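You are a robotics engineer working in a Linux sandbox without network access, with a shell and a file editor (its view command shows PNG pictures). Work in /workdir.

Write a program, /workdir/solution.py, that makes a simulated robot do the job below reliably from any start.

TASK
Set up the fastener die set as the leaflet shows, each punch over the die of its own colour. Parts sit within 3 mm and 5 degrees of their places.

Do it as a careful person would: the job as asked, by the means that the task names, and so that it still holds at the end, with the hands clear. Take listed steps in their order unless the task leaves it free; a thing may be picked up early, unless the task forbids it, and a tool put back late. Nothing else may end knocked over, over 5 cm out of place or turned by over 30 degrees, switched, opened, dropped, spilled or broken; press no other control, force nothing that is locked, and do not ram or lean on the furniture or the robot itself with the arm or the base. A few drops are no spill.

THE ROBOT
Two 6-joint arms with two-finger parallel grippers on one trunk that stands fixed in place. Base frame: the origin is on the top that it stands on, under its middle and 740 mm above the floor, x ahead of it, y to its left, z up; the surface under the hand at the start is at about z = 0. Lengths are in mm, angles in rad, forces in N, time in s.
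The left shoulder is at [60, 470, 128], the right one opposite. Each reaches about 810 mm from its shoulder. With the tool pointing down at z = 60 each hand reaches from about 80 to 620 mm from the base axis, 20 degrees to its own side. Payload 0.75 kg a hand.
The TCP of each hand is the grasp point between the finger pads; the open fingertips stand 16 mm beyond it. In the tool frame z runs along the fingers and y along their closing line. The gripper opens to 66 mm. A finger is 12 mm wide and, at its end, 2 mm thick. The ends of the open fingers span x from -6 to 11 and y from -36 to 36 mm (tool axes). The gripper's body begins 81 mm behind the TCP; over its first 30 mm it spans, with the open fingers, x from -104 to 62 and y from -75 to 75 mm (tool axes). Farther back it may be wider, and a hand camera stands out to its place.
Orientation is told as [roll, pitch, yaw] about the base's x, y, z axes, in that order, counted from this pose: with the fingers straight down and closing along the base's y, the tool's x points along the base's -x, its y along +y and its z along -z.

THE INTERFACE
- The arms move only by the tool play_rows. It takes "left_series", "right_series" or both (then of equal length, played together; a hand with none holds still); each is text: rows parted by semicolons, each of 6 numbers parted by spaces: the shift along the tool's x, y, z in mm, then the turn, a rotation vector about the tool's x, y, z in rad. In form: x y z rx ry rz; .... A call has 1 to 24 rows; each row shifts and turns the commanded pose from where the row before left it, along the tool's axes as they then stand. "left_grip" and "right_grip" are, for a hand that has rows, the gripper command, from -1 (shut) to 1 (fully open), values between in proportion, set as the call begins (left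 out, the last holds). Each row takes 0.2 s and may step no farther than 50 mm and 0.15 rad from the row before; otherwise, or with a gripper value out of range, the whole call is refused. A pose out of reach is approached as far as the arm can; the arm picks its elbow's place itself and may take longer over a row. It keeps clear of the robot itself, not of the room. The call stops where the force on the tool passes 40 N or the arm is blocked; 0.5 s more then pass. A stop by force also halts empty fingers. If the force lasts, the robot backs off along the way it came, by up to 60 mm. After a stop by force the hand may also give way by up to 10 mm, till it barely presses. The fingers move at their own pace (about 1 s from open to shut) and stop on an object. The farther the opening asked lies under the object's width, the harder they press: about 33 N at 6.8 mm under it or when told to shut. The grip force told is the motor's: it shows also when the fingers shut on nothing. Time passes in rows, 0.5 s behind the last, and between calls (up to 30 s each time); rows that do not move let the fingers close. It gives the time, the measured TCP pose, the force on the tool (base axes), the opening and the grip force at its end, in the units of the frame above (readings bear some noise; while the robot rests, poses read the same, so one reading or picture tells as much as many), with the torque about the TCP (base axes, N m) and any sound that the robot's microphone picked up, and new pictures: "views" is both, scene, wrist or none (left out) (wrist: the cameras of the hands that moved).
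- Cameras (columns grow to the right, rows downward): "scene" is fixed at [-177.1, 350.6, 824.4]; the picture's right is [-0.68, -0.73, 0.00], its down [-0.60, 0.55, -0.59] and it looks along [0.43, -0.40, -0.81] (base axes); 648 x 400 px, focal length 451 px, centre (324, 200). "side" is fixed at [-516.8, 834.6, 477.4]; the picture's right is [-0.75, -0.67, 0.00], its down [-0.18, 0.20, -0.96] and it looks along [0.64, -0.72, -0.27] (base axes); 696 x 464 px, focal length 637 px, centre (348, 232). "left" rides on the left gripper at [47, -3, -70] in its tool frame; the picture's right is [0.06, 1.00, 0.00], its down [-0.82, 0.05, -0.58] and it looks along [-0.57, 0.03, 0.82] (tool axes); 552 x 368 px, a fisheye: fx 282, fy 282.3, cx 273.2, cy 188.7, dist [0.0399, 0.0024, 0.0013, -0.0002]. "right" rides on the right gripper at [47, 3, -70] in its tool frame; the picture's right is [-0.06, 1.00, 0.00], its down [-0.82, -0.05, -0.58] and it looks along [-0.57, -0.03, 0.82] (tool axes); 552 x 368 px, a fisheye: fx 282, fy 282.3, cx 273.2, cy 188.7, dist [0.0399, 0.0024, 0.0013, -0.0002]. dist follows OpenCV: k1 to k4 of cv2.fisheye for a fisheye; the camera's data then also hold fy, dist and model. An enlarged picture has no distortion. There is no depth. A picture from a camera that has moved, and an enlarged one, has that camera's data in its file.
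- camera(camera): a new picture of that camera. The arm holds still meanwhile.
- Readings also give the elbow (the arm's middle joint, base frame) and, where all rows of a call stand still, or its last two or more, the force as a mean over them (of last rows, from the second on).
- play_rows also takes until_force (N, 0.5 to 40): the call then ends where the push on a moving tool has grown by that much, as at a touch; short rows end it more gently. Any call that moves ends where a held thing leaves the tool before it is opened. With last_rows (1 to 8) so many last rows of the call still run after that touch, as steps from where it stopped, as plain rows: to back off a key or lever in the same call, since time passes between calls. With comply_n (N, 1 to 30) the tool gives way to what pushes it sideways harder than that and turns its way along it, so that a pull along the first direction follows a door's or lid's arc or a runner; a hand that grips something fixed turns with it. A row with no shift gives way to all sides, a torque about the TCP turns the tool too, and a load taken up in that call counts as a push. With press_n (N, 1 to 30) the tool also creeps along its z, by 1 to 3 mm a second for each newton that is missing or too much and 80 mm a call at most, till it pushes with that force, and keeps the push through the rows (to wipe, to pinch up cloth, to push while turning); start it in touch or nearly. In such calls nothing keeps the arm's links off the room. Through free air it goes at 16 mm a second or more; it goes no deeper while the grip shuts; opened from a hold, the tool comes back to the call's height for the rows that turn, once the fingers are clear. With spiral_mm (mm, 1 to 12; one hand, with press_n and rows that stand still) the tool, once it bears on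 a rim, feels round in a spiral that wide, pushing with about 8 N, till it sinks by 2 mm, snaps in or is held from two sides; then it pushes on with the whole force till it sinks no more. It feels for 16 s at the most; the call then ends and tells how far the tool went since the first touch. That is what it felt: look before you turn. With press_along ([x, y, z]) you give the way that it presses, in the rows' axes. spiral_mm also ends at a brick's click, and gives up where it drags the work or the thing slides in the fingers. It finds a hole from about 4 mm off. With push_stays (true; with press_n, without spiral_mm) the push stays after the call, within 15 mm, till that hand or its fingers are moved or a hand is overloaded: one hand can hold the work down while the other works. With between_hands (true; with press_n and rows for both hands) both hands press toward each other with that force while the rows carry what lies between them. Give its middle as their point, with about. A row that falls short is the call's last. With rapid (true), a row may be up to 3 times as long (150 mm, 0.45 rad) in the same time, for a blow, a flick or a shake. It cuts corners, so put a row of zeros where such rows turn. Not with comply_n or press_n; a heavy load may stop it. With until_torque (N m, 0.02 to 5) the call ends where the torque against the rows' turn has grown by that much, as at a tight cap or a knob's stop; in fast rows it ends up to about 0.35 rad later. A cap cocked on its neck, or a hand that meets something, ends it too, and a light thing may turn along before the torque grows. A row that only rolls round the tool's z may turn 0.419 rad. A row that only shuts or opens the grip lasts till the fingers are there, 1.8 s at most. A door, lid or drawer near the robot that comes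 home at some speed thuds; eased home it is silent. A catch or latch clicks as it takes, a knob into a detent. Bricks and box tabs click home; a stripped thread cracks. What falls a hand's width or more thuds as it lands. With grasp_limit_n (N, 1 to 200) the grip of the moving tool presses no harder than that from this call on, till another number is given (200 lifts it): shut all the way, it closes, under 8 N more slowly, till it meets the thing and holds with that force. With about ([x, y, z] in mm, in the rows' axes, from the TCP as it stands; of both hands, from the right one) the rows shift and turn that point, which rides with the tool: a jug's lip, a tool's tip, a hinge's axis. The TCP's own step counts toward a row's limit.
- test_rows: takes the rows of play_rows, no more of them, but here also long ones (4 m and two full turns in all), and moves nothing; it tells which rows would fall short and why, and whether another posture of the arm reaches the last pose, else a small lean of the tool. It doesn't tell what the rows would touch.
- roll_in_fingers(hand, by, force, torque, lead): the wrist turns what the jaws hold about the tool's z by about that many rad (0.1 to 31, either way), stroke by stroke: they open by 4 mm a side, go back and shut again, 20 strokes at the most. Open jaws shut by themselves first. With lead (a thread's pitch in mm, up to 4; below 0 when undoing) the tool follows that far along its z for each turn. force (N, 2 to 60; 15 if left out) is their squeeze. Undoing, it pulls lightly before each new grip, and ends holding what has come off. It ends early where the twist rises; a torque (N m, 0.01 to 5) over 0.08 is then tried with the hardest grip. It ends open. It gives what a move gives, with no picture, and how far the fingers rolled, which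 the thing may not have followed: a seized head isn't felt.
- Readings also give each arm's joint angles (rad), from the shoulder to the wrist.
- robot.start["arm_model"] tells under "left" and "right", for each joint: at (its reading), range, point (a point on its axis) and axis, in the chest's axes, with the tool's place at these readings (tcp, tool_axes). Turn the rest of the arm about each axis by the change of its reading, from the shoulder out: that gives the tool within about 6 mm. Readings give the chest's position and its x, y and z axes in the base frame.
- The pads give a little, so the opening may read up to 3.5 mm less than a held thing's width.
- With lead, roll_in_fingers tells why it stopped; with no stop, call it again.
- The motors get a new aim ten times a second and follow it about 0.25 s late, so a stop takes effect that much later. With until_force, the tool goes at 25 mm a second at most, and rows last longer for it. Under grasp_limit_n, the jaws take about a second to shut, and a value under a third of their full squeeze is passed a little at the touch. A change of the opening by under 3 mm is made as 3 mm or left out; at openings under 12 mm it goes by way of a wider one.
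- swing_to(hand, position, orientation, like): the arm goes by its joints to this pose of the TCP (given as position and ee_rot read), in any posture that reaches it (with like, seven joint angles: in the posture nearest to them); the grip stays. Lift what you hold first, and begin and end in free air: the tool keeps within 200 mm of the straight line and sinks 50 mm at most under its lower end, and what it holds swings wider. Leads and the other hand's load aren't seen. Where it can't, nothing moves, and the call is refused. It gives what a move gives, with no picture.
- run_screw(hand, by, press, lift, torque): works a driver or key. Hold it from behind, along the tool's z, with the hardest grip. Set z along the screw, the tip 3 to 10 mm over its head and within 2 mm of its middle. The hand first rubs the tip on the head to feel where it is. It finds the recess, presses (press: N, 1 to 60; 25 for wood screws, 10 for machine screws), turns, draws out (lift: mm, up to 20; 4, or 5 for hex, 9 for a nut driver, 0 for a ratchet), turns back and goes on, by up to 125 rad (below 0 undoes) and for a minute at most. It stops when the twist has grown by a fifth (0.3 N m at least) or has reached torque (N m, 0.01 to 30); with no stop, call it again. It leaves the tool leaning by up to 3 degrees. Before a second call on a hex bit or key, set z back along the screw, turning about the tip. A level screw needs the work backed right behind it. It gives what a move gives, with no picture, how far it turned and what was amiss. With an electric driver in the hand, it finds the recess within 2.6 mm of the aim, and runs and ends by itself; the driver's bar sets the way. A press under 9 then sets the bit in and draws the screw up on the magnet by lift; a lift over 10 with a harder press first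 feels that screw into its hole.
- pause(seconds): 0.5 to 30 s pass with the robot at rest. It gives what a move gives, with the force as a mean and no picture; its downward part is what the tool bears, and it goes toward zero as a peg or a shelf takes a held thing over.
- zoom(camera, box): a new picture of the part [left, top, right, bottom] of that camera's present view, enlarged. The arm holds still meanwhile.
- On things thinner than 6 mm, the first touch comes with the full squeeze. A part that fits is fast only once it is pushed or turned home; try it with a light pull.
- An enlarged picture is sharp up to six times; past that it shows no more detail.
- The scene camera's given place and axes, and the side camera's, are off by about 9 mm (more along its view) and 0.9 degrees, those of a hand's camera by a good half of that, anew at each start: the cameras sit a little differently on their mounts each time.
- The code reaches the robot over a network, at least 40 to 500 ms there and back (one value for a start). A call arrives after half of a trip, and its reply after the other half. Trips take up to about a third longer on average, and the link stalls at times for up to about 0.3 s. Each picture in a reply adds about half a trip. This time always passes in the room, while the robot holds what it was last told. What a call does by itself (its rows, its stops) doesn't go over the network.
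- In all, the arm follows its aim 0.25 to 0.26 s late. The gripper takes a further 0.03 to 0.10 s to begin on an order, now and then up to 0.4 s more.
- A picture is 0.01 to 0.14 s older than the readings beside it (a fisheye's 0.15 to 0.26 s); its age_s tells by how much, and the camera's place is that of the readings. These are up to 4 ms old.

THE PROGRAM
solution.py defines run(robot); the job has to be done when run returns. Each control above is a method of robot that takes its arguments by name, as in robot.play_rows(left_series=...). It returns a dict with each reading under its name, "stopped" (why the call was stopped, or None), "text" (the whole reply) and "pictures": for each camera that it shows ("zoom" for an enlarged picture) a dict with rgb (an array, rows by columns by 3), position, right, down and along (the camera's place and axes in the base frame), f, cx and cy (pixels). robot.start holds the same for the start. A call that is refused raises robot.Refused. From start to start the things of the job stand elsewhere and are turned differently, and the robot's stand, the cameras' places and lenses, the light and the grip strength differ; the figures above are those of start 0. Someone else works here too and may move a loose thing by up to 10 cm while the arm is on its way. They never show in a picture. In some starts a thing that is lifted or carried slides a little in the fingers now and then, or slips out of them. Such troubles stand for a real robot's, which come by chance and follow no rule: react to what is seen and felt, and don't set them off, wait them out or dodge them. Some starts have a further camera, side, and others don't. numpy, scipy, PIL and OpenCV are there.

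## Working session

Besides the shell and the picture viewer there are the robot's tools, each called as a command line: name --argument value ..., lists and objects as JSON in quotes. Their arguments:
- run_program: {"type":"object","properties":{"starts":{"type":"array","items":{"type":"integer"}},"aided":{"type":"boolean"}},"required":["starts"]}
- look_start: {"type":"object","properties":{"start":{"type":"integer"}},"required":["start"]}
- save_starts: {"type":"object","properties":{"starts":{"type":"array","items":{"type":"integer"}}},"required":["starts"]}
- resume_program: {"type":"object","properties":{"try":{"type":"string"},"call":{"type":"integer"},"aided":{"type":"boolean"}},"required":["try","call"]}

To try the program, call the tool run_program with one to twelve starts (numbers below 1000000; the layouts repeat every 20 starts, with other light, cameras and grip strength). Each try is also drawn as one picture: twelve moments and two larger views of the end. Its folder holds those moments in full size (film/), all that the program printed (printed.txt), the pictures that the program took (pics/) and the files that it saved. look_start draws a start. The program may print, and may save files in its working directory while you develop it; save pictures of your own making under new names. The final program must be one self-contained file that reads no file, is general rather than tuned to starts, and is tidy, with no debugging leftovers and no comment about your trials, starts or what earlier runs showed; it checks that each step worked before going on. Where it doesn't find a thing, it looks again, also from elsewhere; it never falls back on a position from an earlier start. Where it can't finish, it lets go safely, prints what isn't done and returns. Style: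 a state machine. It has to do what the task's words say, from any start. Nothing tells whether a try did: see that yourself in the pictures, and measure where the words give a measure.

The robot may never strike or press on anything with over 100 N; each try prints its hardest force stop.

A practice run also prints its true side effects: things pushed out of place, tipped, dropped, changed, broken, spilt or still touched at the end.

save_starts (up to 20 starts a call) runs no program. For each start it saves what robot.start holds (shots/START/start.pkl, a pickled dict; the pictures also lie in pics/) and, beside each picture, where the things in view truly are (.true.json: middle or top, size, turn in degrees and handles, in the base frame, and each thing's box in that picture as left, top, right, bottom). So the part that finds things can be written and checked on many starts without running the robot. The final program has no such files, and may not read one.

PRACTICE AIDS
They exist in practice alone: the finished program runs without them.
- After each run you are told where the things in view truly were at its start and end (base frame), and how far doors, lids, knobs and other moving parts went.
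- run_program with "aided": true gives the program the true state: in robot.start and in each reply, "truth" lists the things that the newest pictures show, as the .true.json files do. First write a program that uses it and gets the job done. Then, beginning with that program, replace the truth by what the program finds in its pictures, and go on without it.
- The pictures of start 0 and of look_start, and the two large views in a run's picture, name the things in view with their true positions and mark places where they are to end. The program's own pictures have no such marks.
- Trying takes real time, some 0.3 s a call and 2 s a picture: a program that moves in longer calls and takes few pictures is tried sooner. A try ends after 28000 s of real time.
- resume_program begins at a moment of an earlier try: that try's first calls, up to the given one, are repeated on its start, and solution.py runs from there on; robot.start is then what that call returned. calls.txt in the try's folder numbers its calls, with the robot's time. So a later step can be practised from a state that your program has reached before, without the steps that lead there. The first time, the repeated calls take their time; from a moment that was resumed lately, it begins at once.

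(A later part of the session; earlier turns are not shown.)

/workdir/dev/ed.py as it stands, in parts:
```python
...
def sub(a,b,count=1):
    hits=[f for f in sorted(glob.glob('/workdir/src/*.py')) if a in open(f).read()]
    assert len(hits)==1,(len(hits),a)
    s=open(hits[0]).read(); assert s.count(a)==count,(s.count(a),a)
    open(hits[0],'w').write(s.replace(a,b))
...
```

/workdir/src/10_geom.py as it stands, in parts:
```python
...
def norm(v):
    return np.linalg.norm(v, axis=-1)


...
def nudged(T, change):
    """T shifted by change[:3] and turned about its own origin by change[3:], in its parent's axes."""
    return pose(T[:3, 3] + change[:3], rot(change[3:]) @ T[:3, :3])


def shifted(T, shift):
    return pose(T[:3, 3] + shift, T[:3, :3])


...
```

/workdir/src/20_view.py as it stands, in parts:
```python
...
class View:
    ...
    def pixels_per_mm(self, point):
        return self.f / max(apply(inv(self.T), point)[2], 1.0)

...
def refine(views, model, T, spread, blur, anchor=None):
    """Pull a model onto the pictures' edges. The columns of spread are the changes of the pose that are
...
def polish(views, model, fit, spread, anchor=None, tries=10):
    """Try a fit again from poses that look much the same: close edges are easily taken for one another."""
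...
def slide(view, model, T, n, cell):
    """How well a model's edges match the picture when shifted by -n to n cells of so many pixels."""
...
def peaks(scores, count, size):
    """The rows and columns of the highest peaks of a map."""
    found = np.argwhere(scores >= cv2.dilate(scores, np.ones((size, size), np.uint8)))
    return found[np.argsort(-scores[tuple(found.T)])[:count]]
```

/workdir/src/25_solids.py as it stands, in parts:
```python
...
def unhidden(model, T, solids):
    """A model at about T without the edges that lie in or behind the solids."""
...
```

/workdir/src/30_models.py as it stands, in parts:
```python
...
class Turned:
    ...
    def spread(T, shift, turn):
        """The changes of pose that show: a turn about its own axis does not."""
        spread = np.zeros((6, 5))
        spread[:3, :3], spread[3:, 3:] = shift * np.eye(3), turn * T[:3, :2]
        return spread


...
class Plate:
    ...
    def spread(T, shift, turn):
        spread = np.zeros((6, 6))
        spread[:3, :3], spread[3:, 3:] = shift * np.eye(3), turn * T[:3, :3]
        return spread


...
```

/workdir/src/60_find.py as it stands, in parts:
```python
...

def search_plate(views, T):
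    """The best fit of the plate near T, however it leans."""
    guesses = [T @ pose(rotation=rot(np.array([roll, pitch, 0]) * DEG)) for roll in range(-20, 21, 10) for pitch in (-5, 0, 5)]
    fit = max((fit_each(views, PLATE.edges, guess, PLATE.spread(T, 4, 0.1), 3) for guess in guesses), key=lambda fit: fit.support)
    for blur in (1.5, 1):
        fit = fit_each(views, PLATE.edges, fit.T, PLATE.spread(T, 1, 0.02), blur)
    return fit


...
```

```bash
cd /workdir && for r in runs/012_* runs/013_*; do echo $r $(grep -c "== INSERT" $r/say.txt); grep '!!' $r/say.txt | cut -c1-130; done; cat src/20_view.py
```

```text
runs/012_start300 10
318 !! CARRY: the right spring cannot be made out in the fingers
324 !! CARRY: the right spring cannot be made out in the fingers
330 !! CARRY: the right spring cannot be made out in the fingers
334 !! CARRY: the right spring cannot be made out in the fingers
338 !! CARRY: the right spring cannot be made out in the fingers
342 !! CARRY: the right spring cannot be made out in the fingers
346 !! CARRY: the right spring cannot be made out in the fingers
362 !! RELEASE: the right spring did not stay where it was put
411 !! APPROACH: the right spring is not where it was
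470 !! INSERT: the right spring cannot be made out in the fingers
476 !! CARRY: the right spring cannot be made out in the fingers
480 !! CARRY: the right spring cannot be made out in the fingers
492 !! INSERT: the right spring cannot be made out in the fingers
530 !! INSERT: the right spring did not slide into its seat
549 !! INSERT: the right spring did not slide into its seat
574 !! INSERT: the right spring did not slide into its seat
590 !! INSERT: the right spring did not slide into its seat
619 !! CARRY: the right spring cannot be made out in the fingers
625 !! CARRY: the right spring cannot be made out in the fingers
629 !! CARRY: the right spring cannot be made out in the fingers
633 !! CARRY: the right spring cannot be made out in the fingers
637 !! CARRY: the right spring cannot be made out in the fingers
641 !! CARRY: the right spring cannot be made out in the fingers
645 !! CARRY: the right spring cannot be made out in the fingers
649 !! CARRY: the right spring cannot be made out in the fingers
653 !! CARRY: the right spring cannot be made out in the fingers
657 !! CARRY: the right spring cannot be made out in the fingers
661 !! CARRY: the right spring cannot be made out in the fingers
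665 !! CARRY: the right spring cannot be made out in the fingers
669 !! CARRY: the right spring cannot be made out in the fingers
670 !! Not in place: right spring, punch plate, snap punch, eyelet punch, rivet punch.
runs/012_start303 10
338 !! CARRY: the right arm was stopped: stopped in row 5 (right hand): the force on the tool passed its limit at 52 N (the readin
505 !! The die set is set up.
runs/013_start300 11
174 !! APPROACH: the snap die is not where it was
245 !! INSERT: the snap die did not slide into its seat
265 !! INSERT: the snap die did not slide into its seat
553 !! The die set is set up.
runs/013_start302 9
444 !! RELEASE: the eyelet punch did not stay where it was put
485 !! APPROACH: the eyelet punch is not where it was
607 !! The die set is set up.
runs/013_start306 5
364 !! APPROACH: the punch plate is not where it was
412 !! GRASP: the fingers did not get around the punch plate
451 !! GRASP: the right arm did not get where it was sent
491 !! GRASP: the right arm did not get where it was sent
534 !! GRASP: the right arm did not get where it was sent
581 !! GRASP: the right arm did not get where it was sent
597 !! SURVEY: the right arm did not get where it was sent
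616 !! SURVEY: the right arm did not get where it was sent
629 !! SURVEY: the right arm did not get where it was sent
661 !! SURVEY: the right arm did not get where it was sent
786 !! GRASP: the right arm did not get where it was sent
792 !! SURVEY: the right arm did not get where it was sent
855 !! SURVEY: the right arm did not get where it was sent
858 !! SURVEY: the right arm did not get where it was sent
865 !! SURVEY: the right arm did not get where it was sent
878 !! SURVEY: the right arm did not get where it was sent
892 !! SURVEY: the right arm did not get where it was sent
912 !! SURVEY: the right arm did not get where it was sent
925 !! SURVEY: the right arm did not get where it was sent
944 !! SURVEY: the right arm did not get where it was sent
951 !! SURVEY: the right arm did not get where it was sent
1025 !! SURVEY: the leaflet was not found
1090 !! SURVEY: the leaflet was not found
1161 !! SURVEY: the leaflet was not found
1234 !! SURVEY: the leaflet was not found
1242 !! SURVEY: the right arm did not get where it was sent
1250 !! SURVEY: the right arm did not get where it was sent
1325 !! SURVEY: the leaflet was not found
1399 !! SURVEY: the leaflet was not found
1472 !! SURVEY: the right arm did not get where it was sent
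1473 !! FINISH: the right arm did not get where it was sent
1473 !! Not in place: punch plate, snap punch, eyelet punch, rivet punch.
runs/013_start311 12
290 !! INSERT: the rivet die did not slide into its seat
310 !! INSERT: the rivet die did not slide into its seat
325 !! INSERT: the rivet die did not slide into its seat
345 !! INSERT: the rivet die did not slide into its seat
535 !! INSERT: the snap punch did not slide into its seat
575 !! CARRY: there is no place to put the eyelet punch down
581 !! CARRY: there is no place to put the eyelet punch down
587 !! CARRY: there is no place to put the eyelet punch down
591 !! CARRY: there is no place to put the eyelet punch down
595 !! CARRY: there is no place to put the eyelet punch down
599 !! CARRY: there is no place to put the eyelet punch down
603 !! CARRY: there is no place to put the eyelet punch down
607 !! CARRY: there is no place to put the eyelet punch down
611 !! CARRY: there is no place to put the eyelet punch down
615 !! CARRY: there is no place to put the eyelet punch down
619 !! CARRY: there is no place to put the eyelet punch down
623 !! CARRY: there is no place to put the eyelet punch down
627 !! CARRY: there is no place to put the eyelet punch down
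631 !! CARRY: there is no place to put the eyelet punch down
635 !! CARRY: there is no place to put the eyelet punch down
639 !! CARRY: there is no place to put the eyelet punch down
643 !! CARRY: there is no place to put the eyelet punch down
647 !! CARRY: there is no place to put the eyelet punch down
651 !! CARRY: there is no place to put the eyelet punch down
655 !! CARRY: there is no place to put the eyelet punch down
659 !! CARRY: there is no place to put the eyelet punch down
663 !! CARRY: there is no place to put the eyelet punch down
667 !! CARRY: there is no place to put the eyelet punch down
671 !! CARRY: there is no place to put the eyelet punch down
675 !! CARRY: there is no place to put the eyelet punch down
676 !! Not in place: eyelet punch, rivet punch.
runs/013_start315 13
330 !! APPROACH: the rivet die is not where it was
565 !! INSERT: the snap punch did not slide into its seat
584 !! INSERT: the snap punch did not slide into its seat
605 !! INSERT: the snap punch did not slide into its seat
626 !! INSERT: the snap punch did not slide into its seat
646 !! RELEASE: the snap punch did not stay where it was put
687 !! APPROACH: the snap punch is not where it was
728 !! APPROACH: the snap punch is not where it was
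775 !! APPROACH: the snap punch is not where it was
927 !! The die set is set up.
# ---------------------------------------------------------------- pictures and edge fitting

EDGE_HALF = 0.015      # contrast per pixel at which an edge counts half
EDGE_BINS = 8
SHAPE_TOLERANCE = 0.12
# Each colour's green and warm tone, in light that leaves the table neither warm nor cold.
COLOURS = [("green", 0.2, 0), ("grey", 0.02, -0.03), ("grey", 0.04, 0.1), ("wood", 0.07, 0.3), ("brass", 0.22, 0.4),
           ("red", -0.35, 0.45), ("blue", -0.04, -0.33)]


def camera_pose(picture):
    u, _, v = np.linalg.svd(np.array([picture[k] for k in ("right", "down", "along")], float).T)
    return pose(picture["position"], u @ v)


def sample(image, uv):
    uv = np.asarray(uv, np.float32)
    flat = uv.reshape(-1, 2)
    padded = np.zeros((max(1, -(-len(flat) // 1024)) * 1024, 2), np.float32)
    padded[:len(flat)] = np.clip(flat, -1e4, 1e4)
    out = cv2.remap(image, padded.reshape(-1, 1024, 2), None, cv2.INTER_LINEAR, borderMode=cv2.BORDER_REPLICATE)
    return out.reshape((-1,) + image.shape[2:])[:len(flat)].reshape(uv.shape[:-1] + image.shape[2:])


class View:
    """A picture without distortion, and the pose T of its camera."""

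    def __init__(self, picture, T=None, usual_table=(4.9, 0, 0)):
        self.rgb = np.ascontiguousarray(picture["rgb"], np.uint8)
        self.T = camera_pose(picture) if T is None else T
        self.f = float(picture["f"])
        self.centre = np.array([picture["cx"], picture["cy"]], float) - 0.5
        self.size = np.array(self.rgb.shape[1::-1])
        self.hidden = np.zeros(self.rgb.shape[:2], np.uint8)
        self.usual_table = usual_table
        self._edge_maps = {}

    @property
    def tones(self):
        """How light, how green and how warm each pixel is."""
        r, g, b = cv2.split(np.log(cv2.GaussianBlur(self.rgb.astype(np.float32), (0, 0), 0.8) + 25))
        return cv2.merge([(r + g + b) / 3, g - (r + b) / 2, (r - b) / 2])

    def table_tones(self):
        """How light and how warm the table looks."""
        tones = self.tones[::4, ::4]
        green = tones[(tones[..., 1] > 0.15) & (np.abs(tones[..., 2]) < 0.16)]
        return np.float32(np.median(green, axis=0) * [1, 0, 1] if len(green) > 2000 else self.usual_table)

    def colours(self):
        light, green, warm = cv2.split(self.tones - self.table_tones)
        nearest = np.argmin([(green - g) ** 2 + (warm - w) ** 2 for _, g, w in COLOURS], axis=0)
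        return np.uint8(np.where((nearest <= 2) & (light < -0.6), len(COLOURS), nearest))

    def coloured(self, *names):
        """The pixels that have one of the named colours; a dark grey or green is 'black'."""
        return np.array([name in names for name, _, _ in COLOURS] + ["black" in names])[self.colours]

    def coils(self):
        """The inside of blue patches. Edges there are left out, or a spring's coils would be taken for its ends."""
        blue = cv2.morphologyEx(np.uint8(self.coloured("blue")), cv2.MORPH_CLOSE, np.ones((7, 7), np.uint8))
        return cv2.erode(blue, cv2.getStructuringElement(cv2.MORPH_ELLIPSE, (7, 7)))

    def project(self, points):
        q = apply(inv(self.T), points)
        return q[..., :2] / np.maximum(q[..., 2:], 1.0) * self.f + self.centre

    def rays(self, uv):
        n = (np.asarray(uv, float) - self.centre) / self.f
        return unit(np.concatenate([n, np.ones(n.shape[:-1] + (1,))], -1)) @ self.T[:3, :3].T

    def at_height(self, uv, z):
        d = self.rays(uv)
        return self.T[:3, 3] + d * (z - self.T[2, 3]) / np.minimum(d[..., 2:], -1e-3)

    def pixels_per_mm(self, point):
        return self.f / max(apply(inv(self.T), point)[2], 1.0)

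    def shows(self, uv):
        inside = np.all((uv > 2) & (uv < self.size - 3), axis=-1)
        return inside & (sample(self.hidden, uv) == 0)

    def hull_mask(self, points, grow=0):
        """The pixels covered by the convex hull of points."""
        mask = np.zeros_like(self.hidden)
        depth = apply(inv(self.T), points)[:, 2] - 10
        front = depth > 0
        share = depth[front, None, None] / (depth[front, None, None] - depth[~front, None])
        cuts = points[front, None] + share * (points[~front] - points[front, None])
        points = np.vstack([points[front], cuts.reshape(-1, 3)])
        if len(points) >= 3:
            hull = cv2.convexHull(np.clip(self.project(points), -1e5, 1e5).round().astype(np.int32))
            cv2.fillConvexPoly(mask, hull, 255)
            if grow >= 1:
                cv2.polylines(mask, [hull], True, 255, int(2 * grow))
        return mask

    def hide(self, points, grow=0):
        self.hidden = self.hidden | self.hull_mask(points, grow)
        self._edge_maps = {}

    def edge_maps(self, cell):
        """Coarse maps of edge strength, one for each direction of the edge's normal."""
        if cell not in self._edge_maps:
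            small = cv2.GaussianBlur(self.tones, (0, 0), 0.3 * cell)
            gx, gy = (cv2.Sobel(small, cv2.CV_32F, *d) / 8 for d in ((1, 0), (0, 1)))
            xx, yy, xy = (gx * gx).sum(2), (gy * gy).sum(2), (gx * gy).sum(2)
            power = np.hypot(xx - yy, 2 * xy)
            strength, twice = power / (power + EDGE_HALF ** 2), np.arctan2(2 * xy, xx - yy)
            maps = []
            for k in range(EDGE_BINS):
                layer = strength * np.cos(twice - np.float32(2 * np.pi * k / EDGE_BINS)).clip(-0.3, 1)
                layer[self.coils > 0], layer[self.hidden > 0] = 0, 0.1
                maps.append(cv2.GaussianBlur(layer, (0, 0), 0.45 * cell)[::cell, ::cell])
            self._edge_maps[cell] = np.array(maps)
        return self._edge_maps[cell]

    def edges_across(self, uv, normals, reach):
        """The strongest edges on the lines through uv along normals: their offsets and strengths."""
        steps = np.arange(-reach - 2, reach + 3)
        along = normals[:, ::-1] * [1, -1]
        lines = uv[:, None] + steps[None, :, None] * normals[:, None]
        tones = sum(sample(self.tones, lines + k * along[:, None]) for k in (-1.5, 0, 1.5)) / 3
        slope = norm(tones[:, 2:] - tones[:, :-2]) / 2
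        before, here, after = slope[:, :-2], slope[:, 1:-1], slope[:, 2:]
        peak = (here > before) & (here >= after) & (self.shows(lines) & (sample(self.coils, lines) == 0))[:, 2:-2]
        offset = steps[2:-2] + np.clip(0.5 * (after - before) / np.maximum(2 * here - before - after, 1e-9), -1, 1)
        strength = np.where(peak, here ** 2 / (here ** 2 + EDGE_HALF ** 2), 0)
        best = np.argsort(-strength, axis=1)[:, :5]
        return np.take_along_axis(offset, best, 1), np.take_along_axis(strength, best, 1)


def line_edge(a, b, spacing):
    """Samples along a straight edge: rows of point and direction."""
    a, b = np.array(a, float), np.array(b, float)
    count = max(2, int(norm(b - a) / spacing))
    t = (np.arange(count)[:, None] + 0.5) / count
    return np.hstack([a + t * (b - a), np.tile(unit(b - a), (count, 1))])


def ring_edge(centre, radius, count):
    t = (np.arange(count) + 0.5) * 2 * np.pi / count
    c, s, zero = np.cos(t), np.sin(t), np.zeros(count)
    return np.hstack([np.array(centre) + radius * np.c_[c, s, zero], np.c_[-s, c, zero]])


def rectangle_edge(centre, half_x, half_y, spacing):
    corners = np.array(centre) + np.array([[-1, -1, 0], [1, -1, 0], [1, 1, 0], [-1, 1, 0]]) * [half_x, half_y, 0]
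    return np.vstack([line_edge(corners[i - 1], corners[i], spacing) for i in range(4)])


def box_edges(eye, half, spacing):
    """The top edges of a box about the origin, and those of its bottom edges that face eye."""
    top, bottom = (rectangle_edge(z * EZ, *half[:2], spacing) for z in (half[2], -half[2]))
    return np.vstack([top, bottom[((eye - bottom[:, :3]) * np.cross(bottom[:, 3:], EZ)).sum(1) > 0]])


def flank_edges(eye, x, radius, low, high, spacing):
    """The two outlines of an upright cylinder at (x, 0), seen from eye."""
    away = np.hypot(eye[0] - x, eye[1])
    if away < radius * 1.05:
        return np.zeros((0, 6))
    toward, half = np.arctan2(eye[1], eye[0] - x), np.arccos(radius / away)
    feet = [x * EX + radius * heading(toward + side * half) for side in (-1, 1)]
    return np.vstack([line_edge(foot + low * EZ, foot + high * EZ, spacing) for foot in feet])


def behind_cylinder(points, eye, x, radius, low, high):
    """Which points an upright cylinder at (x, 0) hides from eye."""
    d = eye - points
    p = points[:, :2] - [x, 0]
    rise = np.where(np.abs(d[:, 2]) < 1e-6, 1e-6, d[:, 2])
    t = np.sort([(low - points[:, 2]) / rise, (high - points[:, 2]) / rise], axis=0).clip(0, 1)
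    nearest = np.clip(-(p * d[:, :2]).sum(1) / np.maximum((d[:, :2] ** 2).sum(1), 1e-9), t[0], t[1])
    return (t[1] - t[0] > 1e-4) & (norm(p + nearest[:, None] * d[:, :2]) < radius)


class Fit:
    """A model's pose T found in a view. support is the share of its edges that the picture bears out,
    seen the share that lay in sight, and weight the inverse covariance of a change of T."""

    def __init__(self, T, support=0.0, seen=0.0, weight=np.zeros((6, 6))):
        self.T, self.support, self.seen, self.weight = T, support, seen, weight

    @property
    def score(self):
        return self.support * self.seen + 0.3 * (1 - self.seen)


def project_edges(view, model, T):
    """A model's edge samples in the picture: points, pixels and normals."""
    edges = model(apply(inv(T), view.T[:3, 3]))
    points = apply(T, edges[:, :3])
    uv = view.project(points)
    tangent = unit(view.project(apply(T, edges[:, :3] + 0.05 * edges[:, 3:])) - uv)
    return points, uv, tangent[:, ::-1] * [1, -1]


def measure_edges(view, model, T, blur):
    """For each edge sample in sight: how many pixels a change of T moves it, the offsets and strengths of the
    picture's edges near it, and the picture's scale. Last comes the number of all samples."""
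    points, uv, normals = project_edges(view, model, T)
    shown = view.shows(uv)
    points, uv, normals = points[shown], uv[shown], normals[shown]
    q = apply(inv(view.T), points)
    scale = view.f / q[:, 2]
    pull = np.c_[normals, -(normals * q[:, :2]).sum(1) / q[:, 2]] * scale[:, None] @ view.T[:3, :3].T
    reach = int(2.5 * np.clip(blur * view.pixels_per_mm(T[:3, 3]), 1, 40)) + 2
    offset, strength = view.edges_across(uv, normals, reach)
    return np.hstack([pull, np.cross(points - T[:3, 3], pull)]), offset, strength, scale, [len(shown)]


def refine(views, model, T, spread, blur, anchor=None):
    """Pull a model onto the pictures' edges. The columns of spread are the changes of the pose that are
    to be expected about anchor; blur is how many millimetres off the edges may lie at first."""
    anchor = T if anchor is None else anchor
    spread = np.diag(spread) if np.ndim(spread) == 1 else spread
    x = np.linalg.lstsq(spread, change_to(anchor, T), rcond=None)[0]
    finest = max(0.9 / max(view.pixels_per_mm(T[:3, 3]) for view in views), SHAPE_TOLERANCE)
    blur = max(blur, 1.5 * finest)
    for stage in np.geomspace(blur, 1.3 * finest, 2 + int(np.log2(blur / finest))):
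        T = nudged(anchor, spread @ x)
        measured = [measure_edges(view, model, T, stage) for view in views]
        full, offset, strength, scale, counts = map(np.concatenate, zip(*measured))
        if len(full) < 8:
            return Fit(T)
        J, step = full @ spread, np.zeros(len(x))
        for narrowing in (1, 1, 0.7, 0.55):
            width = np.maximum(max(narrowing * stage, SHAPE_TOLERANCE) * scale, 0.9)
            near = strength * np.exp(-0.5 * ((offset - (J @ step)[:, None]) / width[:, None]) ** 2)
            total = near.sum(1)
            aim = (near * offset).sum(1) / (total + 1e-9)
            w = total / (total + 0.15) / (1.5 * width) ** 2
            step = np.linalg.solve(J.T @ (J * w[:, None]) + np.eye(len(x)), J.T @ (w * aim) - x)
        x = x + step
    return Fit(nudged(anchor, spread @ x), float(near.max(1).mean()), len(full) / counts.sum(),
               full.T @ (full * w[:, None]))


def polish(views, model, fit, spread, anchor=None, tries=10):
    """Try a fit again from poses that look much the same: close edges are easily taken for one another."""
    anchor = fit.T if anchor is None else anchor
    spread = np.diag(spread) if np.ndim(spread) == 1 else spread
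    for noise in np.random.default_rng(0).normal(size=(tries, spread.shape[1])):
        leeway = np.linalg.cholesky(np.linalg.inv(0.004 * spread.T @ fit.weight @ spread + np.eye(len(noise))))
        other = refine(views, model, nudged(fit.T, 0.7 * spread @ leeway @ noise), spread, 1.0, anchor)
        fit = max(fit, other, key=lambda fit: fit.score)
    return fit


def slide(view, model, T, n, cell):
    """How well a model's edges match the picture when shifted by -n to n cells of so many pixels."""
    _, uv, normals = project_edges(view, model, T)
    maps = view.edge_maps(cell)
    padded = np.pad(maps, ((0, 0), (2 * n + 1,) * 2, (2 * n + 1,) * 2), constant_values=0.1)
    at = np.clip(np.round(uv / cell), -n - 1, np.array(maps.shape[:0:-1]) + n).astype(int) + n + 1
    bins = np.round(np.arctan2(normals[:, 1], normals[:, 0]) * EDGE_BINS / np.pi).astype(int) % EDGE_BINS
    total = np.zeros((2 * n + 1,) * 2, np.float32)
    for k, (u, v) in zip(bins, at):
        total += padded[k, v:v + 2 * n + 1, u:u + 2 * n + 1]
    return total / len(uv)


def peaks(scores, count, size):
    """The rows and columns of the highest peaks of a map."""
    found = np.argwhere(scores >= cv2.dilate(scores, np.ones((size, size), np.uint8)))
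    return found[np.argsort(-scores[tuple(found.T)])[:count]]
```

```bash
cd /workdir && grep -B6 -A3 '338 !!' runs/012_start303/say.txt | cut -c1-330; for r in 300 311; do grep -B6 'did not slide' runs/013_start$r/say.txt | cut -c1-130 | grep -v "==" ; done
```

```text
332   straight z=59.3 [ 0.6  0.6 -0.7 -0.5 -0.   0. ] F [ 0.7 -0.2  1.9]
332   settle [ 0.6  0.6 -0.7 -0.5 -0.   0. ] F [ 0.7 -0.2  1.9]
334   grip 0 20.2
335   straight z=102.8 [ 0.  -0.2 -0.4 -0.1  0.   0.2] F [-1.2 -1.2 -5.2]
335 == CARRY right spring t=602 cpu=29
337   sight right spring v116 sup 0.61 seen 0.83 [-2.2  0.7 -2.9 -2.3 -3.2 -0.2]
338 !! CARRY: the right arm was stopped: stopped in row 5 (right hand): the force on the tool passed its limit at 52 N (the readings are from after the stop); the commanded pose is now the measured one
338 == RECOVER right spring t=606 cpu=30
340   straight z=150.0 [-0.8 -0.7 -0.5  0.3 -0.4 -0.3] F [ 0.2 -0.2 -5.5]
340 == CARRY right spring t=610 cpu=30
233   straight z=57.9 [ 1.1  0.9  0.5  0.2 -0.2 -0.2] F [ 1.9 -1.9  2.7]
235   seat v98 [ 0.1 -0.1 -0.1  0.1 -0.1 -0. ]
236   sight snap die v99 sup 0.85 seen 0.66 [-0.   0.2  0.1  0.   0.1  0. ]
237   straight z=52.6 [-0.  -0.3  0.2  0.1  0.1  0.5] F [ 0.6 -0.2  2.8]
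244   settle [ 0.2 -0.  -0.4 -0.7 -0.6 -0.2] F [ 2.3 -3.8 -2. ]
245   straight z=43.6 [ 0.1 -1.2  5.1 -0.2 -0.1  0.2] F [-6.3 12.1  3.1]
245 !! INSERT: the snap die did not slide into its seat
--
253   straight z=57.6 [ 1.8 -0.2 -0.5 -0.  -0.4 -0.2] F [ 1.6 -2.1  3.6]
255   seat v102 [ 0.2 -0.2 -0.3  0.1 -0.1 -0. ]
256   sight snap die v103 sup 0.84 seen 0.66 [-0.1  0.2  0.2 -0.   0.1  0. ]
257   straight z=52.4 [-1.1  1.1 -2.1  0.2  0.3  0.3] F [0.2 1.2 1.5]
264   settle [-0.   1.  -0.4 -0.3 -0.3  0.1] F [ 2.  -1.8 -2.2]
265   straight z=43.4 [-0.  -0.5  4.8 -0.3 -0.3 -0.2] F [-0.5  2.3  8.1]
265 !! INSERT: the snap die did not slide into its seat
278   straight z=59.6 [ 0.9  0.4 -3.1  0.4  0.1 -0. ] F [-1.4  1.9  2.4]
280   seat v97 [ 0.1 -0.4 -0.5 -0.1 -0.2 -0. ]
281   sight rivet die v98 sup 0.82 seen 0.72 [-0.1 -0.1 -0.2  0.   0.1 -0. ]
284   straight z=54.9 [ 1.3  1.7 -1.1  0.3  0.2 -0. ] F [  5.8 -11.3  -2.7]
289   settle [ 0.5  0.3  0.2 -0.2 -0.2  0. ] F [  7.  -16.1  -0.4]
290   straight z=45.9 [-0.8 -2.4  5.5 -0.8 -0.2 -0. ] F [-5.1 12.2  4.1]
290 !! INSERT: the rivet die did not slide into its seat
--
300   seat v101 [ 0.1 -0.5 -0.5 -0.  -0.2  0. ]
301   sight rivet die v102 sup 0.84 seen 0.72 [ 0.  -0.1 -0.1  0.2  0.1  0. ]
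307   straight z=54.7 [-0.1 -2.1  3.6 -0.3 -0.1 -0. ] F [-6.2 16.3 -2.9]
308   straight z=54.7 [ 0.3  0.1  3.5 -0.6 -0.4  0.2] F [  7.8 -18.1  -0.2]
309   settle [ 1.8 -0.9  3.6 -1.  -0.6  0.1] F [-4.9 10.8 -0.2]
310   straight z=45.7 [ 0.9 -3.1  5.9 -0.9 -0.5 -0.3] F [-7.2 15.3 -0.2]
310 !! INSERT: the rivet die did not slide into its seat
--
320   seat v105 [ 0.  -0.4 -0.5 -0.1 -0.1 -0. ]
321   sight rivet die v106 sup 0.83 seen 0.71 [-0.3  0.  -0.3 -0.  -0.1 -0. ]
322   straight z=54.7 [-0.6  1.2 -0.3 -0.   0.3  0.1] F [ 1.  -3.1  1.5]
323   settle [ 0.4 -0.1 -0.2 -0.4  0.1  0.1] F [-0.9  2.1  1.5]
324   straight z=45.7 [-0.5  0.2  2.1  0.  -0.  -0.2] F [-4.3  9.9 -1. ]
325   straight z=40.7 [ 0.4 -0.5  3.8 -0.2  0.1 -0.1] F [-0.4 -0.7  2.7]
325 !! INSERT: the rivet die did not slide into its seat
--
333   straight z=59.9 [-1.3  1.6 -2.8  0.4  0.3  0.2] F [-5.5 13.6 -2.1]
335   seat v109 [-0.  -0.3 -0.2 -0.1 -0.1  0. ]
336   sight rivet die v110 sup 0.81 seen 0.71 [ 0.   0.1 -0.2  0.1 -0.4 -0. ]
344   settle [ 0.1 -1.7  0.8 -0.5 -0.5  0.1] F [ 4.3 -9.7 -1.2]
345   straight z=45.7 [ 1.9 -1.7  5.9 -0.9 -0.4 -0.1] F [-5.1  9.9  1.7]
345 !! INSERT: the rivet die did not slide into its seat
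--
523   straight z=125.3 [ 0.5 -0.5  3.6 -0.2 -0.3  0.2] F [ 5.5 10.3  0.1]
525   seat v146 [ 0.2 -0.1 -0.3  0.  -0.1 -0.1]
526   sight snap punch v147 sup 0.91 seen 0.64 [ 0.1 -0.1 -0.2 -0.  -0.  -0. ]
527   straight z=120.2 [ 0.3 -0.9  0.1 -0.2 -0.2  0. ] F [ 0.1 -0.4  2.4]
534   settle [-0.4 -0.6  0.1  0.7 -0.4 -0. ] F [ 2.3  5.6 -2.1]
535   straight z=111.2 [ 0.7  0.2  4.3  0.5  0.1 -0.1] F [ -7.5 -11.2   4.3]
535 !! INSERT: the snap punch did not slide into its seat
```

```bash
cd /workdir && cat src/10_geom.py src/25_solids.py dev/ed.py dev/dl.py tmp/g.py; cp -r src bak/src_014
```

```text
import contextlib
import enum
import functools
import itertools

import cv2
import numpy as np
from scipy.spatial.transform import Rotation

# ---------------------------------------------------------------- geometry

EX, EY, EZ = np.eye(3)
DEG = np.pi / 180


def unit(v):
    v = np.asarray(v, float)
    return v / np.maximum(np.linalg.norm(v, axis=-1, keepdims=True), 1e-12)


def norm(v):
    return np.linalg.norm(v, axis=-1)


def rot(vector):
    return Rotation.from_rotvec(vector).as_matrix()


def rotvec(matrix):
    return Rotation.from_matrix(matrix).as_rotvec()


def angle(a, b):
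    return float(np.arccos(np.clip(unit(a) @ unit(b), -1, 1)))


def heading(yaw):
    return np.array([np.cos(yaw), np.sin(yaw), 0.0])


def turn_onto(a, b):
    """The shortest rotation that takes direction a to direction b."""
    axis = np.cross(a, b)
    if norm(axis) < 1e-9:
        axis = np.cross(a, EX if abs(unit(a)[0]) < 0.9 else EY)
    return rot(unit(axis) * angle(a, b))


def pose(position=(0, 0, 0), rotation=np.eye(3)):
    T = np.eye(4)
    T[:3, :3], T[:3, 3] = rotation, position
    return T


def inv(T):
    return pose(-T[:3, :3].T @ T[:3, 3], T[:3, :3].T)


def apply(T, points):
    return np.asarray(points, float) @ T[:3, :3].T + T[:3, 3]


def nudged(T, change):
    """T shifted by change[:3] and turned about its own origin by change[3:], in its parent's axes."""
    return pose(T[:3, 3] + change[:3], rot(change[3:]) @ T[:3, :3])


def shifted(T, shift):
    return pose(T[:3, 3] + shift, T[:3, :3])


def change_to(A, B):
    """The change with nudged(A, change) == B."""
    return np.r_[B[:3, 3] - A[:3, 3], rotvec(B[:3, :3] @ A[:3, :3].T)]


def half_turned(T):
    return T @ np.diag([-1.0, -1, 1, 1])


def upended(T):
    return T @ np.diag([1.0, -1, -1, 1])


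def levelled(T):
    """The nearest pose that stands upright on the table."""
    return pose(T[:3, 3] * [1, 1, 0], turn_onto(T[:3, 2], EZ) @ T[:3, :3])


def box_corners(low, high):
    return np.array(list(itertools.product(*zip(low, high))), float)


# ---------------------------------------------------------------- solids and clearance

FAR = 25.0      # a clearance beyond this makes no difference


class Solid:
    """A box about the origin of T, with its upright edges rounded by radius.
    One that is not opaque only marks room to keep out of."""

    def __init__(self, T, half, radius=0.0, opaque=True):
        self.T, self.half, self.radius, self.opaque = T, np.asarray(half, float), radius, opaque

    def moved(self, T):
        return Solid(T @ self.T, self.half, self.radius, self.opaque)

    def grown(self, margin):
        return Solid(self.T, self.half + margin, self.radius + margin)

    def distance(self, points):
        out = np.abs((points - self.T[:3, 3]) @ self.T[:3, :3]) - self.half
        x, y, z = out[..., 0] + self.radius, out[..., 1] + self.radius, out[..., 2]
        flat = np.hypot(np.maximum(x, 0), np.maximum(y, 0)) + np.minimum(np.maximum(x, y), 0) - self.radius
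        return np.hypot(np.maximum(flat, 0), np.maximum(z, 0)) + np.minimum(np.maximum(flat, z), 0)

    def hull(self):
        rim = ring_edge((0, 0, 0), 1, 24)[:, :3]
        rim = np.sign(rim) * (self.half - self.radius) + self.radius * rim
        return apply(self.T, np.vstack([rim + self.half * EZ, rim - self.half * EZ]))

    def balls(self, size):
        """Rows of centre and radius that together enclose the solid."""
        counts = np.ceil(2 * self.half / size).astype(int)
        cell = self.half / counts
        centres = np.array(list(itertools.product(*(np.linspace(c - h, h - c, n) for h, c, n in zip(self.half, cell, counts)))))
        return np.c_[apply(self.T, centres), np.full(len(centres), norm(cell))]


def box(low, high, opaque=True):
    low, high = np.array(low, float), np.array(high, float)
    return Solid(pose((low + high) / 2), (high - low) / 2, 0.0, opaque)


def rod(a, b, radius):
    a, b = np.array(a, float), np.array(b, float)
    return Solid(pose((a + b) / 2, turn_onto(EZ, b - a)), (radius, radius, norm(b - a) / 2), radius)


def placed(solids, T):
    return [solid.moved(T) for solid in solids]


def clearances(solids, groups):
    """How far each of N postures keeps from each solid. A group is the centres (N, K, 3) and radii (K) of
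    balls that lie near one another."""
    least = np.full((len(groups[0][0]), len(solids)), FAR)
    for centres, radii in groups:
        middle = centres.mean(1)
        extent = (norm(centres - middle[:, None]) + radii).max(1, initial=0)
        for i, solid in enumerate(solids):
            near = solid.distance(middle) - extent < least[:, i]
            if near.any():
                least[near, i] = np.minimum(least[near, i], (solid.distance(centres[near]) - radii).min(1))
    return least


def distance_to(solids, points):
    return np.min([solid.distance(points) for solid in solids], axis=0)


def unhidden(model, T, solids):
    """A model at about T without the edges that lie in or behind the solids."""
    solids = placed([solid for solid in solids if solid.opaque and solid.distance(T[:3, 3]) < 130], inv(T))

    def edges(eye):
        edges = model(eye)
        rays = edges[:, :3] + np.r_[1, 2:110:4][:, None, None] * unit(eye - edges[:, :3])
        return edges[distance_to(solids, rays).min(0) > -0.2]

    remembered = functools.cache(lambda *eye: edges(np.array(eye)))
    return (lambda eye: remembered(*np.round(eye / 4) * 4)) if solids else model


import glob
def sub(a,b,count=1):
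    hits=[f for f in sorted(glob.glob('/workdir/src/*.py')) if a in open(f).read()]
    assert len(hits)==1,(len(hits),a)
    s=open(hits[0]).read(); assert s.count(a)==count,(s.count(a),a)
    open(hits[0],'w').write(s.replace(a,b))
def between(a,z,b):
    """replace from a up to (not including) z"""
    hits=[f for f in sorted(glob.glob('/workdir/src/*.py')) if a in open(f).read()]
    assert len(hits)==1,(len(hits),a)
    s=open(hits[0]).read(); assert s.count(a)==1,a
    i=s.index(a); j=s.index(z,i+1) if z else len(s)
    open(hits[0],'w').write(s[:i]+b+s[j:])
import glob,json,pickle,sys,os,time
for _f in sorted(glob.glob('/workdir/src/*.py')): exec(compile(open(_f).read(),_f,'exec'))
sys.path.insert(0,'/workdir/tmp')
from mont import mont
np.set_printoptions(precision=2,suppress=True,linewidth=170)
def loadpic(fn):
    d=json.load(open(fn.replace('.png','.json'))); d['rgb']=cv2.imread(fn)[:,:,::-1]; return d
def zooms(run):
    """(file, last readings, kwargs) for each zoom in an explib log"""
    L=pickle.load(open(run+'/log.pkl','rb')); fs=sorted(glob.glob(run+'/pics/*_zoom.png'),key=lambda f:int(os.path.basename(f).split('_')[0])); out=[]; last=None
    for n,k,d in L:
        if 'left_position' in d: last=d
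        if n=='zoom': out.append((fs[len(out)],last,k))
    return out
def draw(view,model,T,im=None,col=(0,0,255),k=1):
    if im is None: im=cv2.resize(view.rgb[:,:,::-1],None,fx=k,fy=k,interpolation=cv2.INTER_CUBIC)
    for u in project_edges(view,model,T)[1]:
        if abs(u).max()<5000: cv2.circle(im,tuple((((u+.5)*k-.5)*16).round().astype(int).tolist()),16,col,-1,cv2.LINE_AA,4)
    return im
def shapefit(make,params,data,iters=6,spread=[10,10,10,.05,.05,.05],widths=(2,1.5,1.2,1,1,1,1,1,1,1,1,1)):
    """make(params)->model(eye)->(edges,visible mask); data: [[view,T]]"""
    names=list(params)
    for it in range(iters):
        H=np.eye(len(names))*0.5; g=np.zeros(len(names)); sup=[]
        m=make(params)
        def vis(eye):
            e,k=m(eye); return e[k]
        for d in data:
            v=d[0]; f=refine(v,vis,d[1],spread,2); d[1]=T=f.T; sup.append(f.support)
            eye=apply(inv(T),v.T[:3,3]); e,k=m(eye)
            P,uv,n=project_edges(v,vis,T)
            Js=np.array([((v.project(apply(T,make({**params,a:params[a]+.01})(eye)[0][k,:3]))-uv)*n).sum(1)/.01 for a in names]).T
            S=np.diag(spread) if np.ndim(spread)==1 else spread
            Jp=np.array([((v.project(apply(nudged(T,c*1e-3),e[k,:3]))-uv)*n).sum(1)/1e-3 for c in S.T]).T
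            o,s=v.edges_across(uv,n,6); near=s*np.exp(-.5*(o/widths[it])**2); t=near.sum(1); aim=(near*o).sum(1)/(t+1e-9); w=t/(t+.15)
            A=Jp.T@(Jp*w[:,None])+np.eye(Jp.shape[1]); C=Js.T@(Jp*w[:,None]); Ai=np.linalg.inv(A)
            H+=Js.T@(Js*w[:,None])-C@Ai@C.T; g+=Js.T@(w*aim)-C@Ai@(Jp.T@(w*aim))
        st=np.linalg.solve(H,g); params={a:float(params[a]+x) for a,x in zip(names,st)}
    print(np.mean(sup).round(3),{a:round(x,2) for a,x in params.items()})
    return params
def aims(run,name):
    """per call: index, control, aims of rows, q after"""
    L=pickle.load(open(run+'/log.pkl','rb')); st=L[0][2]; a=Arm(name,st); out=[]; C=None
    for i,(n,k,d) in enumerate(L):
        if 'left_position' not in d: continue
        a.update(d); A=[]
        if n=='swing_to' and k['hand']==name: C=pose(k['position'],Rotation.from_euler('xyz',k['orientation']).as_matrix()@TOOL_DOWN); A=[a.read_joints(C)]
        elif n=='play_rows' and name+'_series' in k:
            for r in k[name+'_series'].split(';'):
                r=np.array(r.split(),float); C=C@pose(r[:3],rot(r[3:])); A.append(a.read_joints(C))
        elif C is not None: A=[a.read_joints(C)]
        if A: out.append((i,n,np.array(A),a.q.copy(),d))
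    return a,out
def truth(s):
    out=[]
    for f in glob.glob(f'/workdir/shots/{s%20}/pics/*.true.json'):
        for t in json.load(open(f))['things']:
            if not any(o['name']==t['name'] and norm(np.array(o['centre'])-t['centre'])<3 for o in out): out.append(t)
    return out
def load(run,tag=None):
    """bench with a dummy driver + its views (as recorded)"""
    L=pickle.load(open(run+'/log.pkl','rb')); V,E=pickle.load(open(run+'/views.pkl','rb'))
    class R: start=L[0][2]
    for h in ('left','right'):
        f=sorted(glob.glob(run+'/pics/*_%s.png'%h)); R.start['pictures'][h]['rgb']=cv2.imread(f[0])[:,:,::-1] if f else np.zeros((368,552,3),np.uint8)
    d=Driver(R); b=Bench(d); fs=sorted(glob.glob(run+'/pics/*_zoom.png'),key=lambda f:int(os.path.basename(f).split('_')[0])); out=[]
    for i,(f,m) in enumerate(zip(fs,V)):
        if tag is not None and not (i in tag if not isinstance(tag,str) else m['tag'].startswith(tag)): continue
        a=d.arms[m['arm']=='right']; v=View(loadpic(f),m['T'],d.table_tones[a]); v.arm=a; v.q=m['q']; v.index=i; v.tag=m['tag']; v.meta=m
        if 'hidden' in m: v.hidden=cv2.imdecode(m['hidden'],0)
        else:
            for h in finger_hulls(m['opening']): v.hide(apply(a.tool_at(v.q),h),.05*v.f)
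            for s in b.robot_solids(a)+a.moving_solids(v.q)[:1]: v.hide(s.hull())
        out.append(v)
    return b,out,E
def bgr(v):
    im=v.rgb[:,:,::-1].copy(); im[cv2.morphologyEx(v.hidden,cv2.MORPH_GRADIENT,np.ones((2,2),np.uint8))>0]=(255,0,255); return im
def rtruth(run,last=False):
    """things seen during an aided run (first or last sighting)"""
    L=pickle.load(open(run+'/log.pkl','rb')); out=[]
    for n,k,d in (L[::-1] if last else L):
        for t in d.get('truth') or []:
            same=[o for o in out if o['name']==t['name']]
            if not same or t['name'] in('die spring','leaflet') and len(same)<2 and norm(np.array(same[0]['centre'])-t['centre'])>15: out.append(t)
    return out
def loadcal(run,tag=None):
    b,V,E=load(run,tag); x,b.base=E['cal']
    for a,e in zip(b.arms,x[3:].reshape(2,-1)): a.correct(e*ARM_SPREAD)
    return b,V,E
def planrgb(V,z=0):
    tot=np.zeros(PLAN.shape,np.float32); c=np.zeros(PLAN.shape[:2]+(1,),np.float32)
    for v in V:
        uv=v.project(PLAN+z*EZ); s=v.shows(uv)[...,None]; tot+=sample(v.rgb,uv)[...,::-1]*s; c+=s
    return (tot/np.maximum(c,1)).astype(np.uint8)
def planpx(p): return tuple(int(round(x)) for x in (np.array(p[:2])-PLAN[0,0,:2])/PLAN_CELL)
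def closeups(r):
    b,V,E=loadcal(r,'spot')
    for v in V:
        for so in LEAFLET.solids: v.hide(so.moved(E['leaflet']).hull(),5) if apply(inv(E['leaflet']@BOARD),v.T[:3,3])[1]>0 else 0
    return b,[[v for v in V if v.tag=='spot%02d'%k] for k in range(len(E['spots']))],E
def nm(t): return t['name'][:2]+t['name'].split()[1][:2]
def show(run,ids,out='tmp/v.png',cols=4,scale=.55):
    b,V,E=load(run,list(ids)); ims=[]
    for v in V:
        im=bgr(v); cv2.putText(im,'%d %s'%(v.index,v.tag),(5,25),0,.8,(0,255,255),2); ims.append(im)
    grid(ims,out,cols,scale)
def grid(ims,out='tmp/v.png',cols=4,scale=.55):
    ims=[cv2.resize(i,None,fx=scale,fy=scale,interpolation=cv2.INTER_AREA) for i in ims]
    while len(ims)%cols: ims.append(ims[0]*0)
    cv2.imwrite(out,np.vstack([np.hstack(ims[i:i+cols]) for i in range(0,len(ims),cols)]))
def restore(b,s):
    """put a bench into the state of a snapshot"""
    if s['x'] is not None:
        for a,e in zip(b.arms,s['x'][3:].reshape(2,-1)): a.correct(e*ARM_SPREAD)
    b.base,b.leaflet,b.bare=s['base'],s['leaflet'],s['bare']; b.wood={p:s['wood'][p.name] for p in (HOLDER,REST) if p.name in s['wood']}
    b.beyond=[Solid(T,h,opaque=False) for T,h in s['beyond']]
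    for p,(T,se) in zip(b.parts,s['parts']): p.T,p.seated=T,se
    for a,q in zip(b.arms,s['q']): a.q=q
    b.working=b.arms[s['working']=='right']
def snap_at(E,call): return [s for s in E['snaps'] if s['call']<call][-1]
def part(b,name): return next(p for p in b.parts if p.name==name)
exec(open('dev/dl.py').read())
b,V,E=load('runs/013_start311',[0]); s=snap_at(E,563); restore(b,s); p=part(b,'eyelet punch'); a=b.arms[1]
g,st=plan_seating(b,p); print(g.hold,st.T,st.least[1].round(1))
print('pick',pick_stations(b,p)[0].least[1].round(1)); print('seat',seat_station(b,p).least[1].round(1))
s=snap_at(E,577); restore(b,s); print(inv(s['held']))
for h in (g.hold,inv(s['held'])):
    S=Station(b,p,st.T,holds=h[None],arms=[a]); print(S.least)
    G=st.grasp(a,np.argmin(norm((st.holds-g.hold).reshape(-1,16)))); q=a.joints_for(np.array([G.T@h,shifted(G.T@h,45*EZ)])); print(q,a.slack(q),clearances(b.solids(a,p),a.balls(q,25,False)).min(1),a.folds_onto_itself(q))
print([ (t['tilt'],t['centre']) for t in rtruth('runs/013_start315') if t['name']=='snap punch'])
```

```bash
cd /workdir && cat tmp/a.py dev/log.py; cat > tmp/e1.py <<'EOF'
exec(open('dev/ed.py').read())
sub('''def search_plate(views, T):''','''def search_near(view, shape, T, spread, covers):
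    """The best fit of a part in one view, from guesses strewn about T and slid to where they match best."""
    cell, n = max(2, round(view.pixels_per_mm(T[:3, 3]))), int(norm(spread.T).max())
    guesses = []
    for noise in np.random.default_rng(0).normal(size=(30 * n, spread.shape[1])):
        guess = nudged(T, spread @ noise)
        scores = slide(view, shape.edges, guess, n, cell)
        i, j = peaks(scores, 1, 3)[0]
        shift = view.T[:3, :2] @ [j - n, i - n] * cell / view.pixels_per_mm(guess[:3, 3])
        guesses.append((scores[i, j], shifted(guess, shift)))
    guesses.sort(key=lambda guess: -guess[0])
    model = unhidden(shape.edges, T, covers)
    fits = [refine([view], model, guess, spread, 1.5, T) for _, guess in [(1, T)] + guesses[:10 + n]]
    return polish([view], model, max(fits, key=lambda fit: fit.score), spread, T)


def search_plate(views, T):''')
EOF
python tmp/e1.py
```

```text
exec(open('dev/dl.py').read())
ims=[]
for arg in sys.argv[1:]:
    run,ids=arg.split(':'); ids=[int(i) for i in ids.split(',')]
    b,V,E=load('runs/'+run,ids)
    for v in V:
        s=snap_at(E,v.meta['call']); restore(b,s); im=bgr(v)
        if s['part']:
            p=part(b,s['part'])
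            if 'fit' in v.meta: T=f=v.meta['fit']
            else:
                T=v.arm.tool_at(v.q)@s['held'] if s['held'] is not None and v.tag!='release' else p.T if p.T is not None else b.base@p.seat
                b.look=lambda pts:v
                f=b.sight(p,T,p.shape.spread(T,2,.05)).T
            im=draw(v,unhidden(p.shape.edges,T,b.things(p)),f,im)
        cv2.putText(im,'%d %s'%(v.index,v.tag),(5,25),0,.8,(0,255,255),2); ims.append(im)
grid(ims,scale=.62)
import pickle,time,traceback
np.set_printoptions(precision=2,suppress=True,linewidth=200)
class Logged:
    def __init__(s,r):
        s.r=r; s.start=r.start; s.Refused=r.Refused; s.log=[('start',{},s.strip(r.start))]; s.truth={}; s.note(r.start)
    def note(s,r):
        for t in r.get('truth') or []: s.truth[t['name']]=t
    def strip(s,r):
        d=dict(r); d['pictures']={k:{a:b for a,b in v.items() if a!='rgb'} for k,v in (r.get('pictures') or {}).items()}; return d
    def __getattr__(s,name):
        def f(**k):
            t=time.time(); r=getattr(s.r,name)(**k); d=s.strip(r); d['wall']=time.time()-t; d['cpu']=time.process_time(); s.log.append((name,k,d)); s.note(r); return r
        return f
LOG=[]
def say(*a):
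    with open('say.txt','a') as f: print(len(LOG[0].log)-1 if LOG else '',*a,file=f)
VIEWS=[]
_look=Bench.look
def _look2(self,points):
    v=_look(self,points); arm=v.arm; VIEWS.append(dict(arm=arm.name,q=v.q,T=v.T.copy(),opening=arm.opening,hidden=cv2.imencode('.png',v.hidden)[1],call=len(LOG[0].log)-1,tag=TAG[0])); v.index=len(VIEWS)-1; return v
Bench.look=_look2
cv2.setNumThreads(1)
_learn=Bench.learn
def _learn2(self,view,fit):
    say('learn',view.arm.name,view.T[:3,3].round(),'sup %.2f seen %.2f'%(fit.support,fit.seen),change_to(self.base,fit.T)*[1,1,1,57,57,57]); _learn(self,view,fit)
    EXTRA['cal']=(self.calibration.x.copy(),self.base.copy())
Bench.learn=_learn2
TAG=['']
EXTRA={}
def logged(main):
    def run(robot):
        r=Logged(robot); LOG.append(r)
        try: main(r)
        except Exception: print(traceback.format_exc()[-1200:])
        finally:
            pickle.dump(r.log,open('log.pkl','wb')); pickle.dump((VIEWS,EXTRA),open('views.pkl','wb'))
    return run
```

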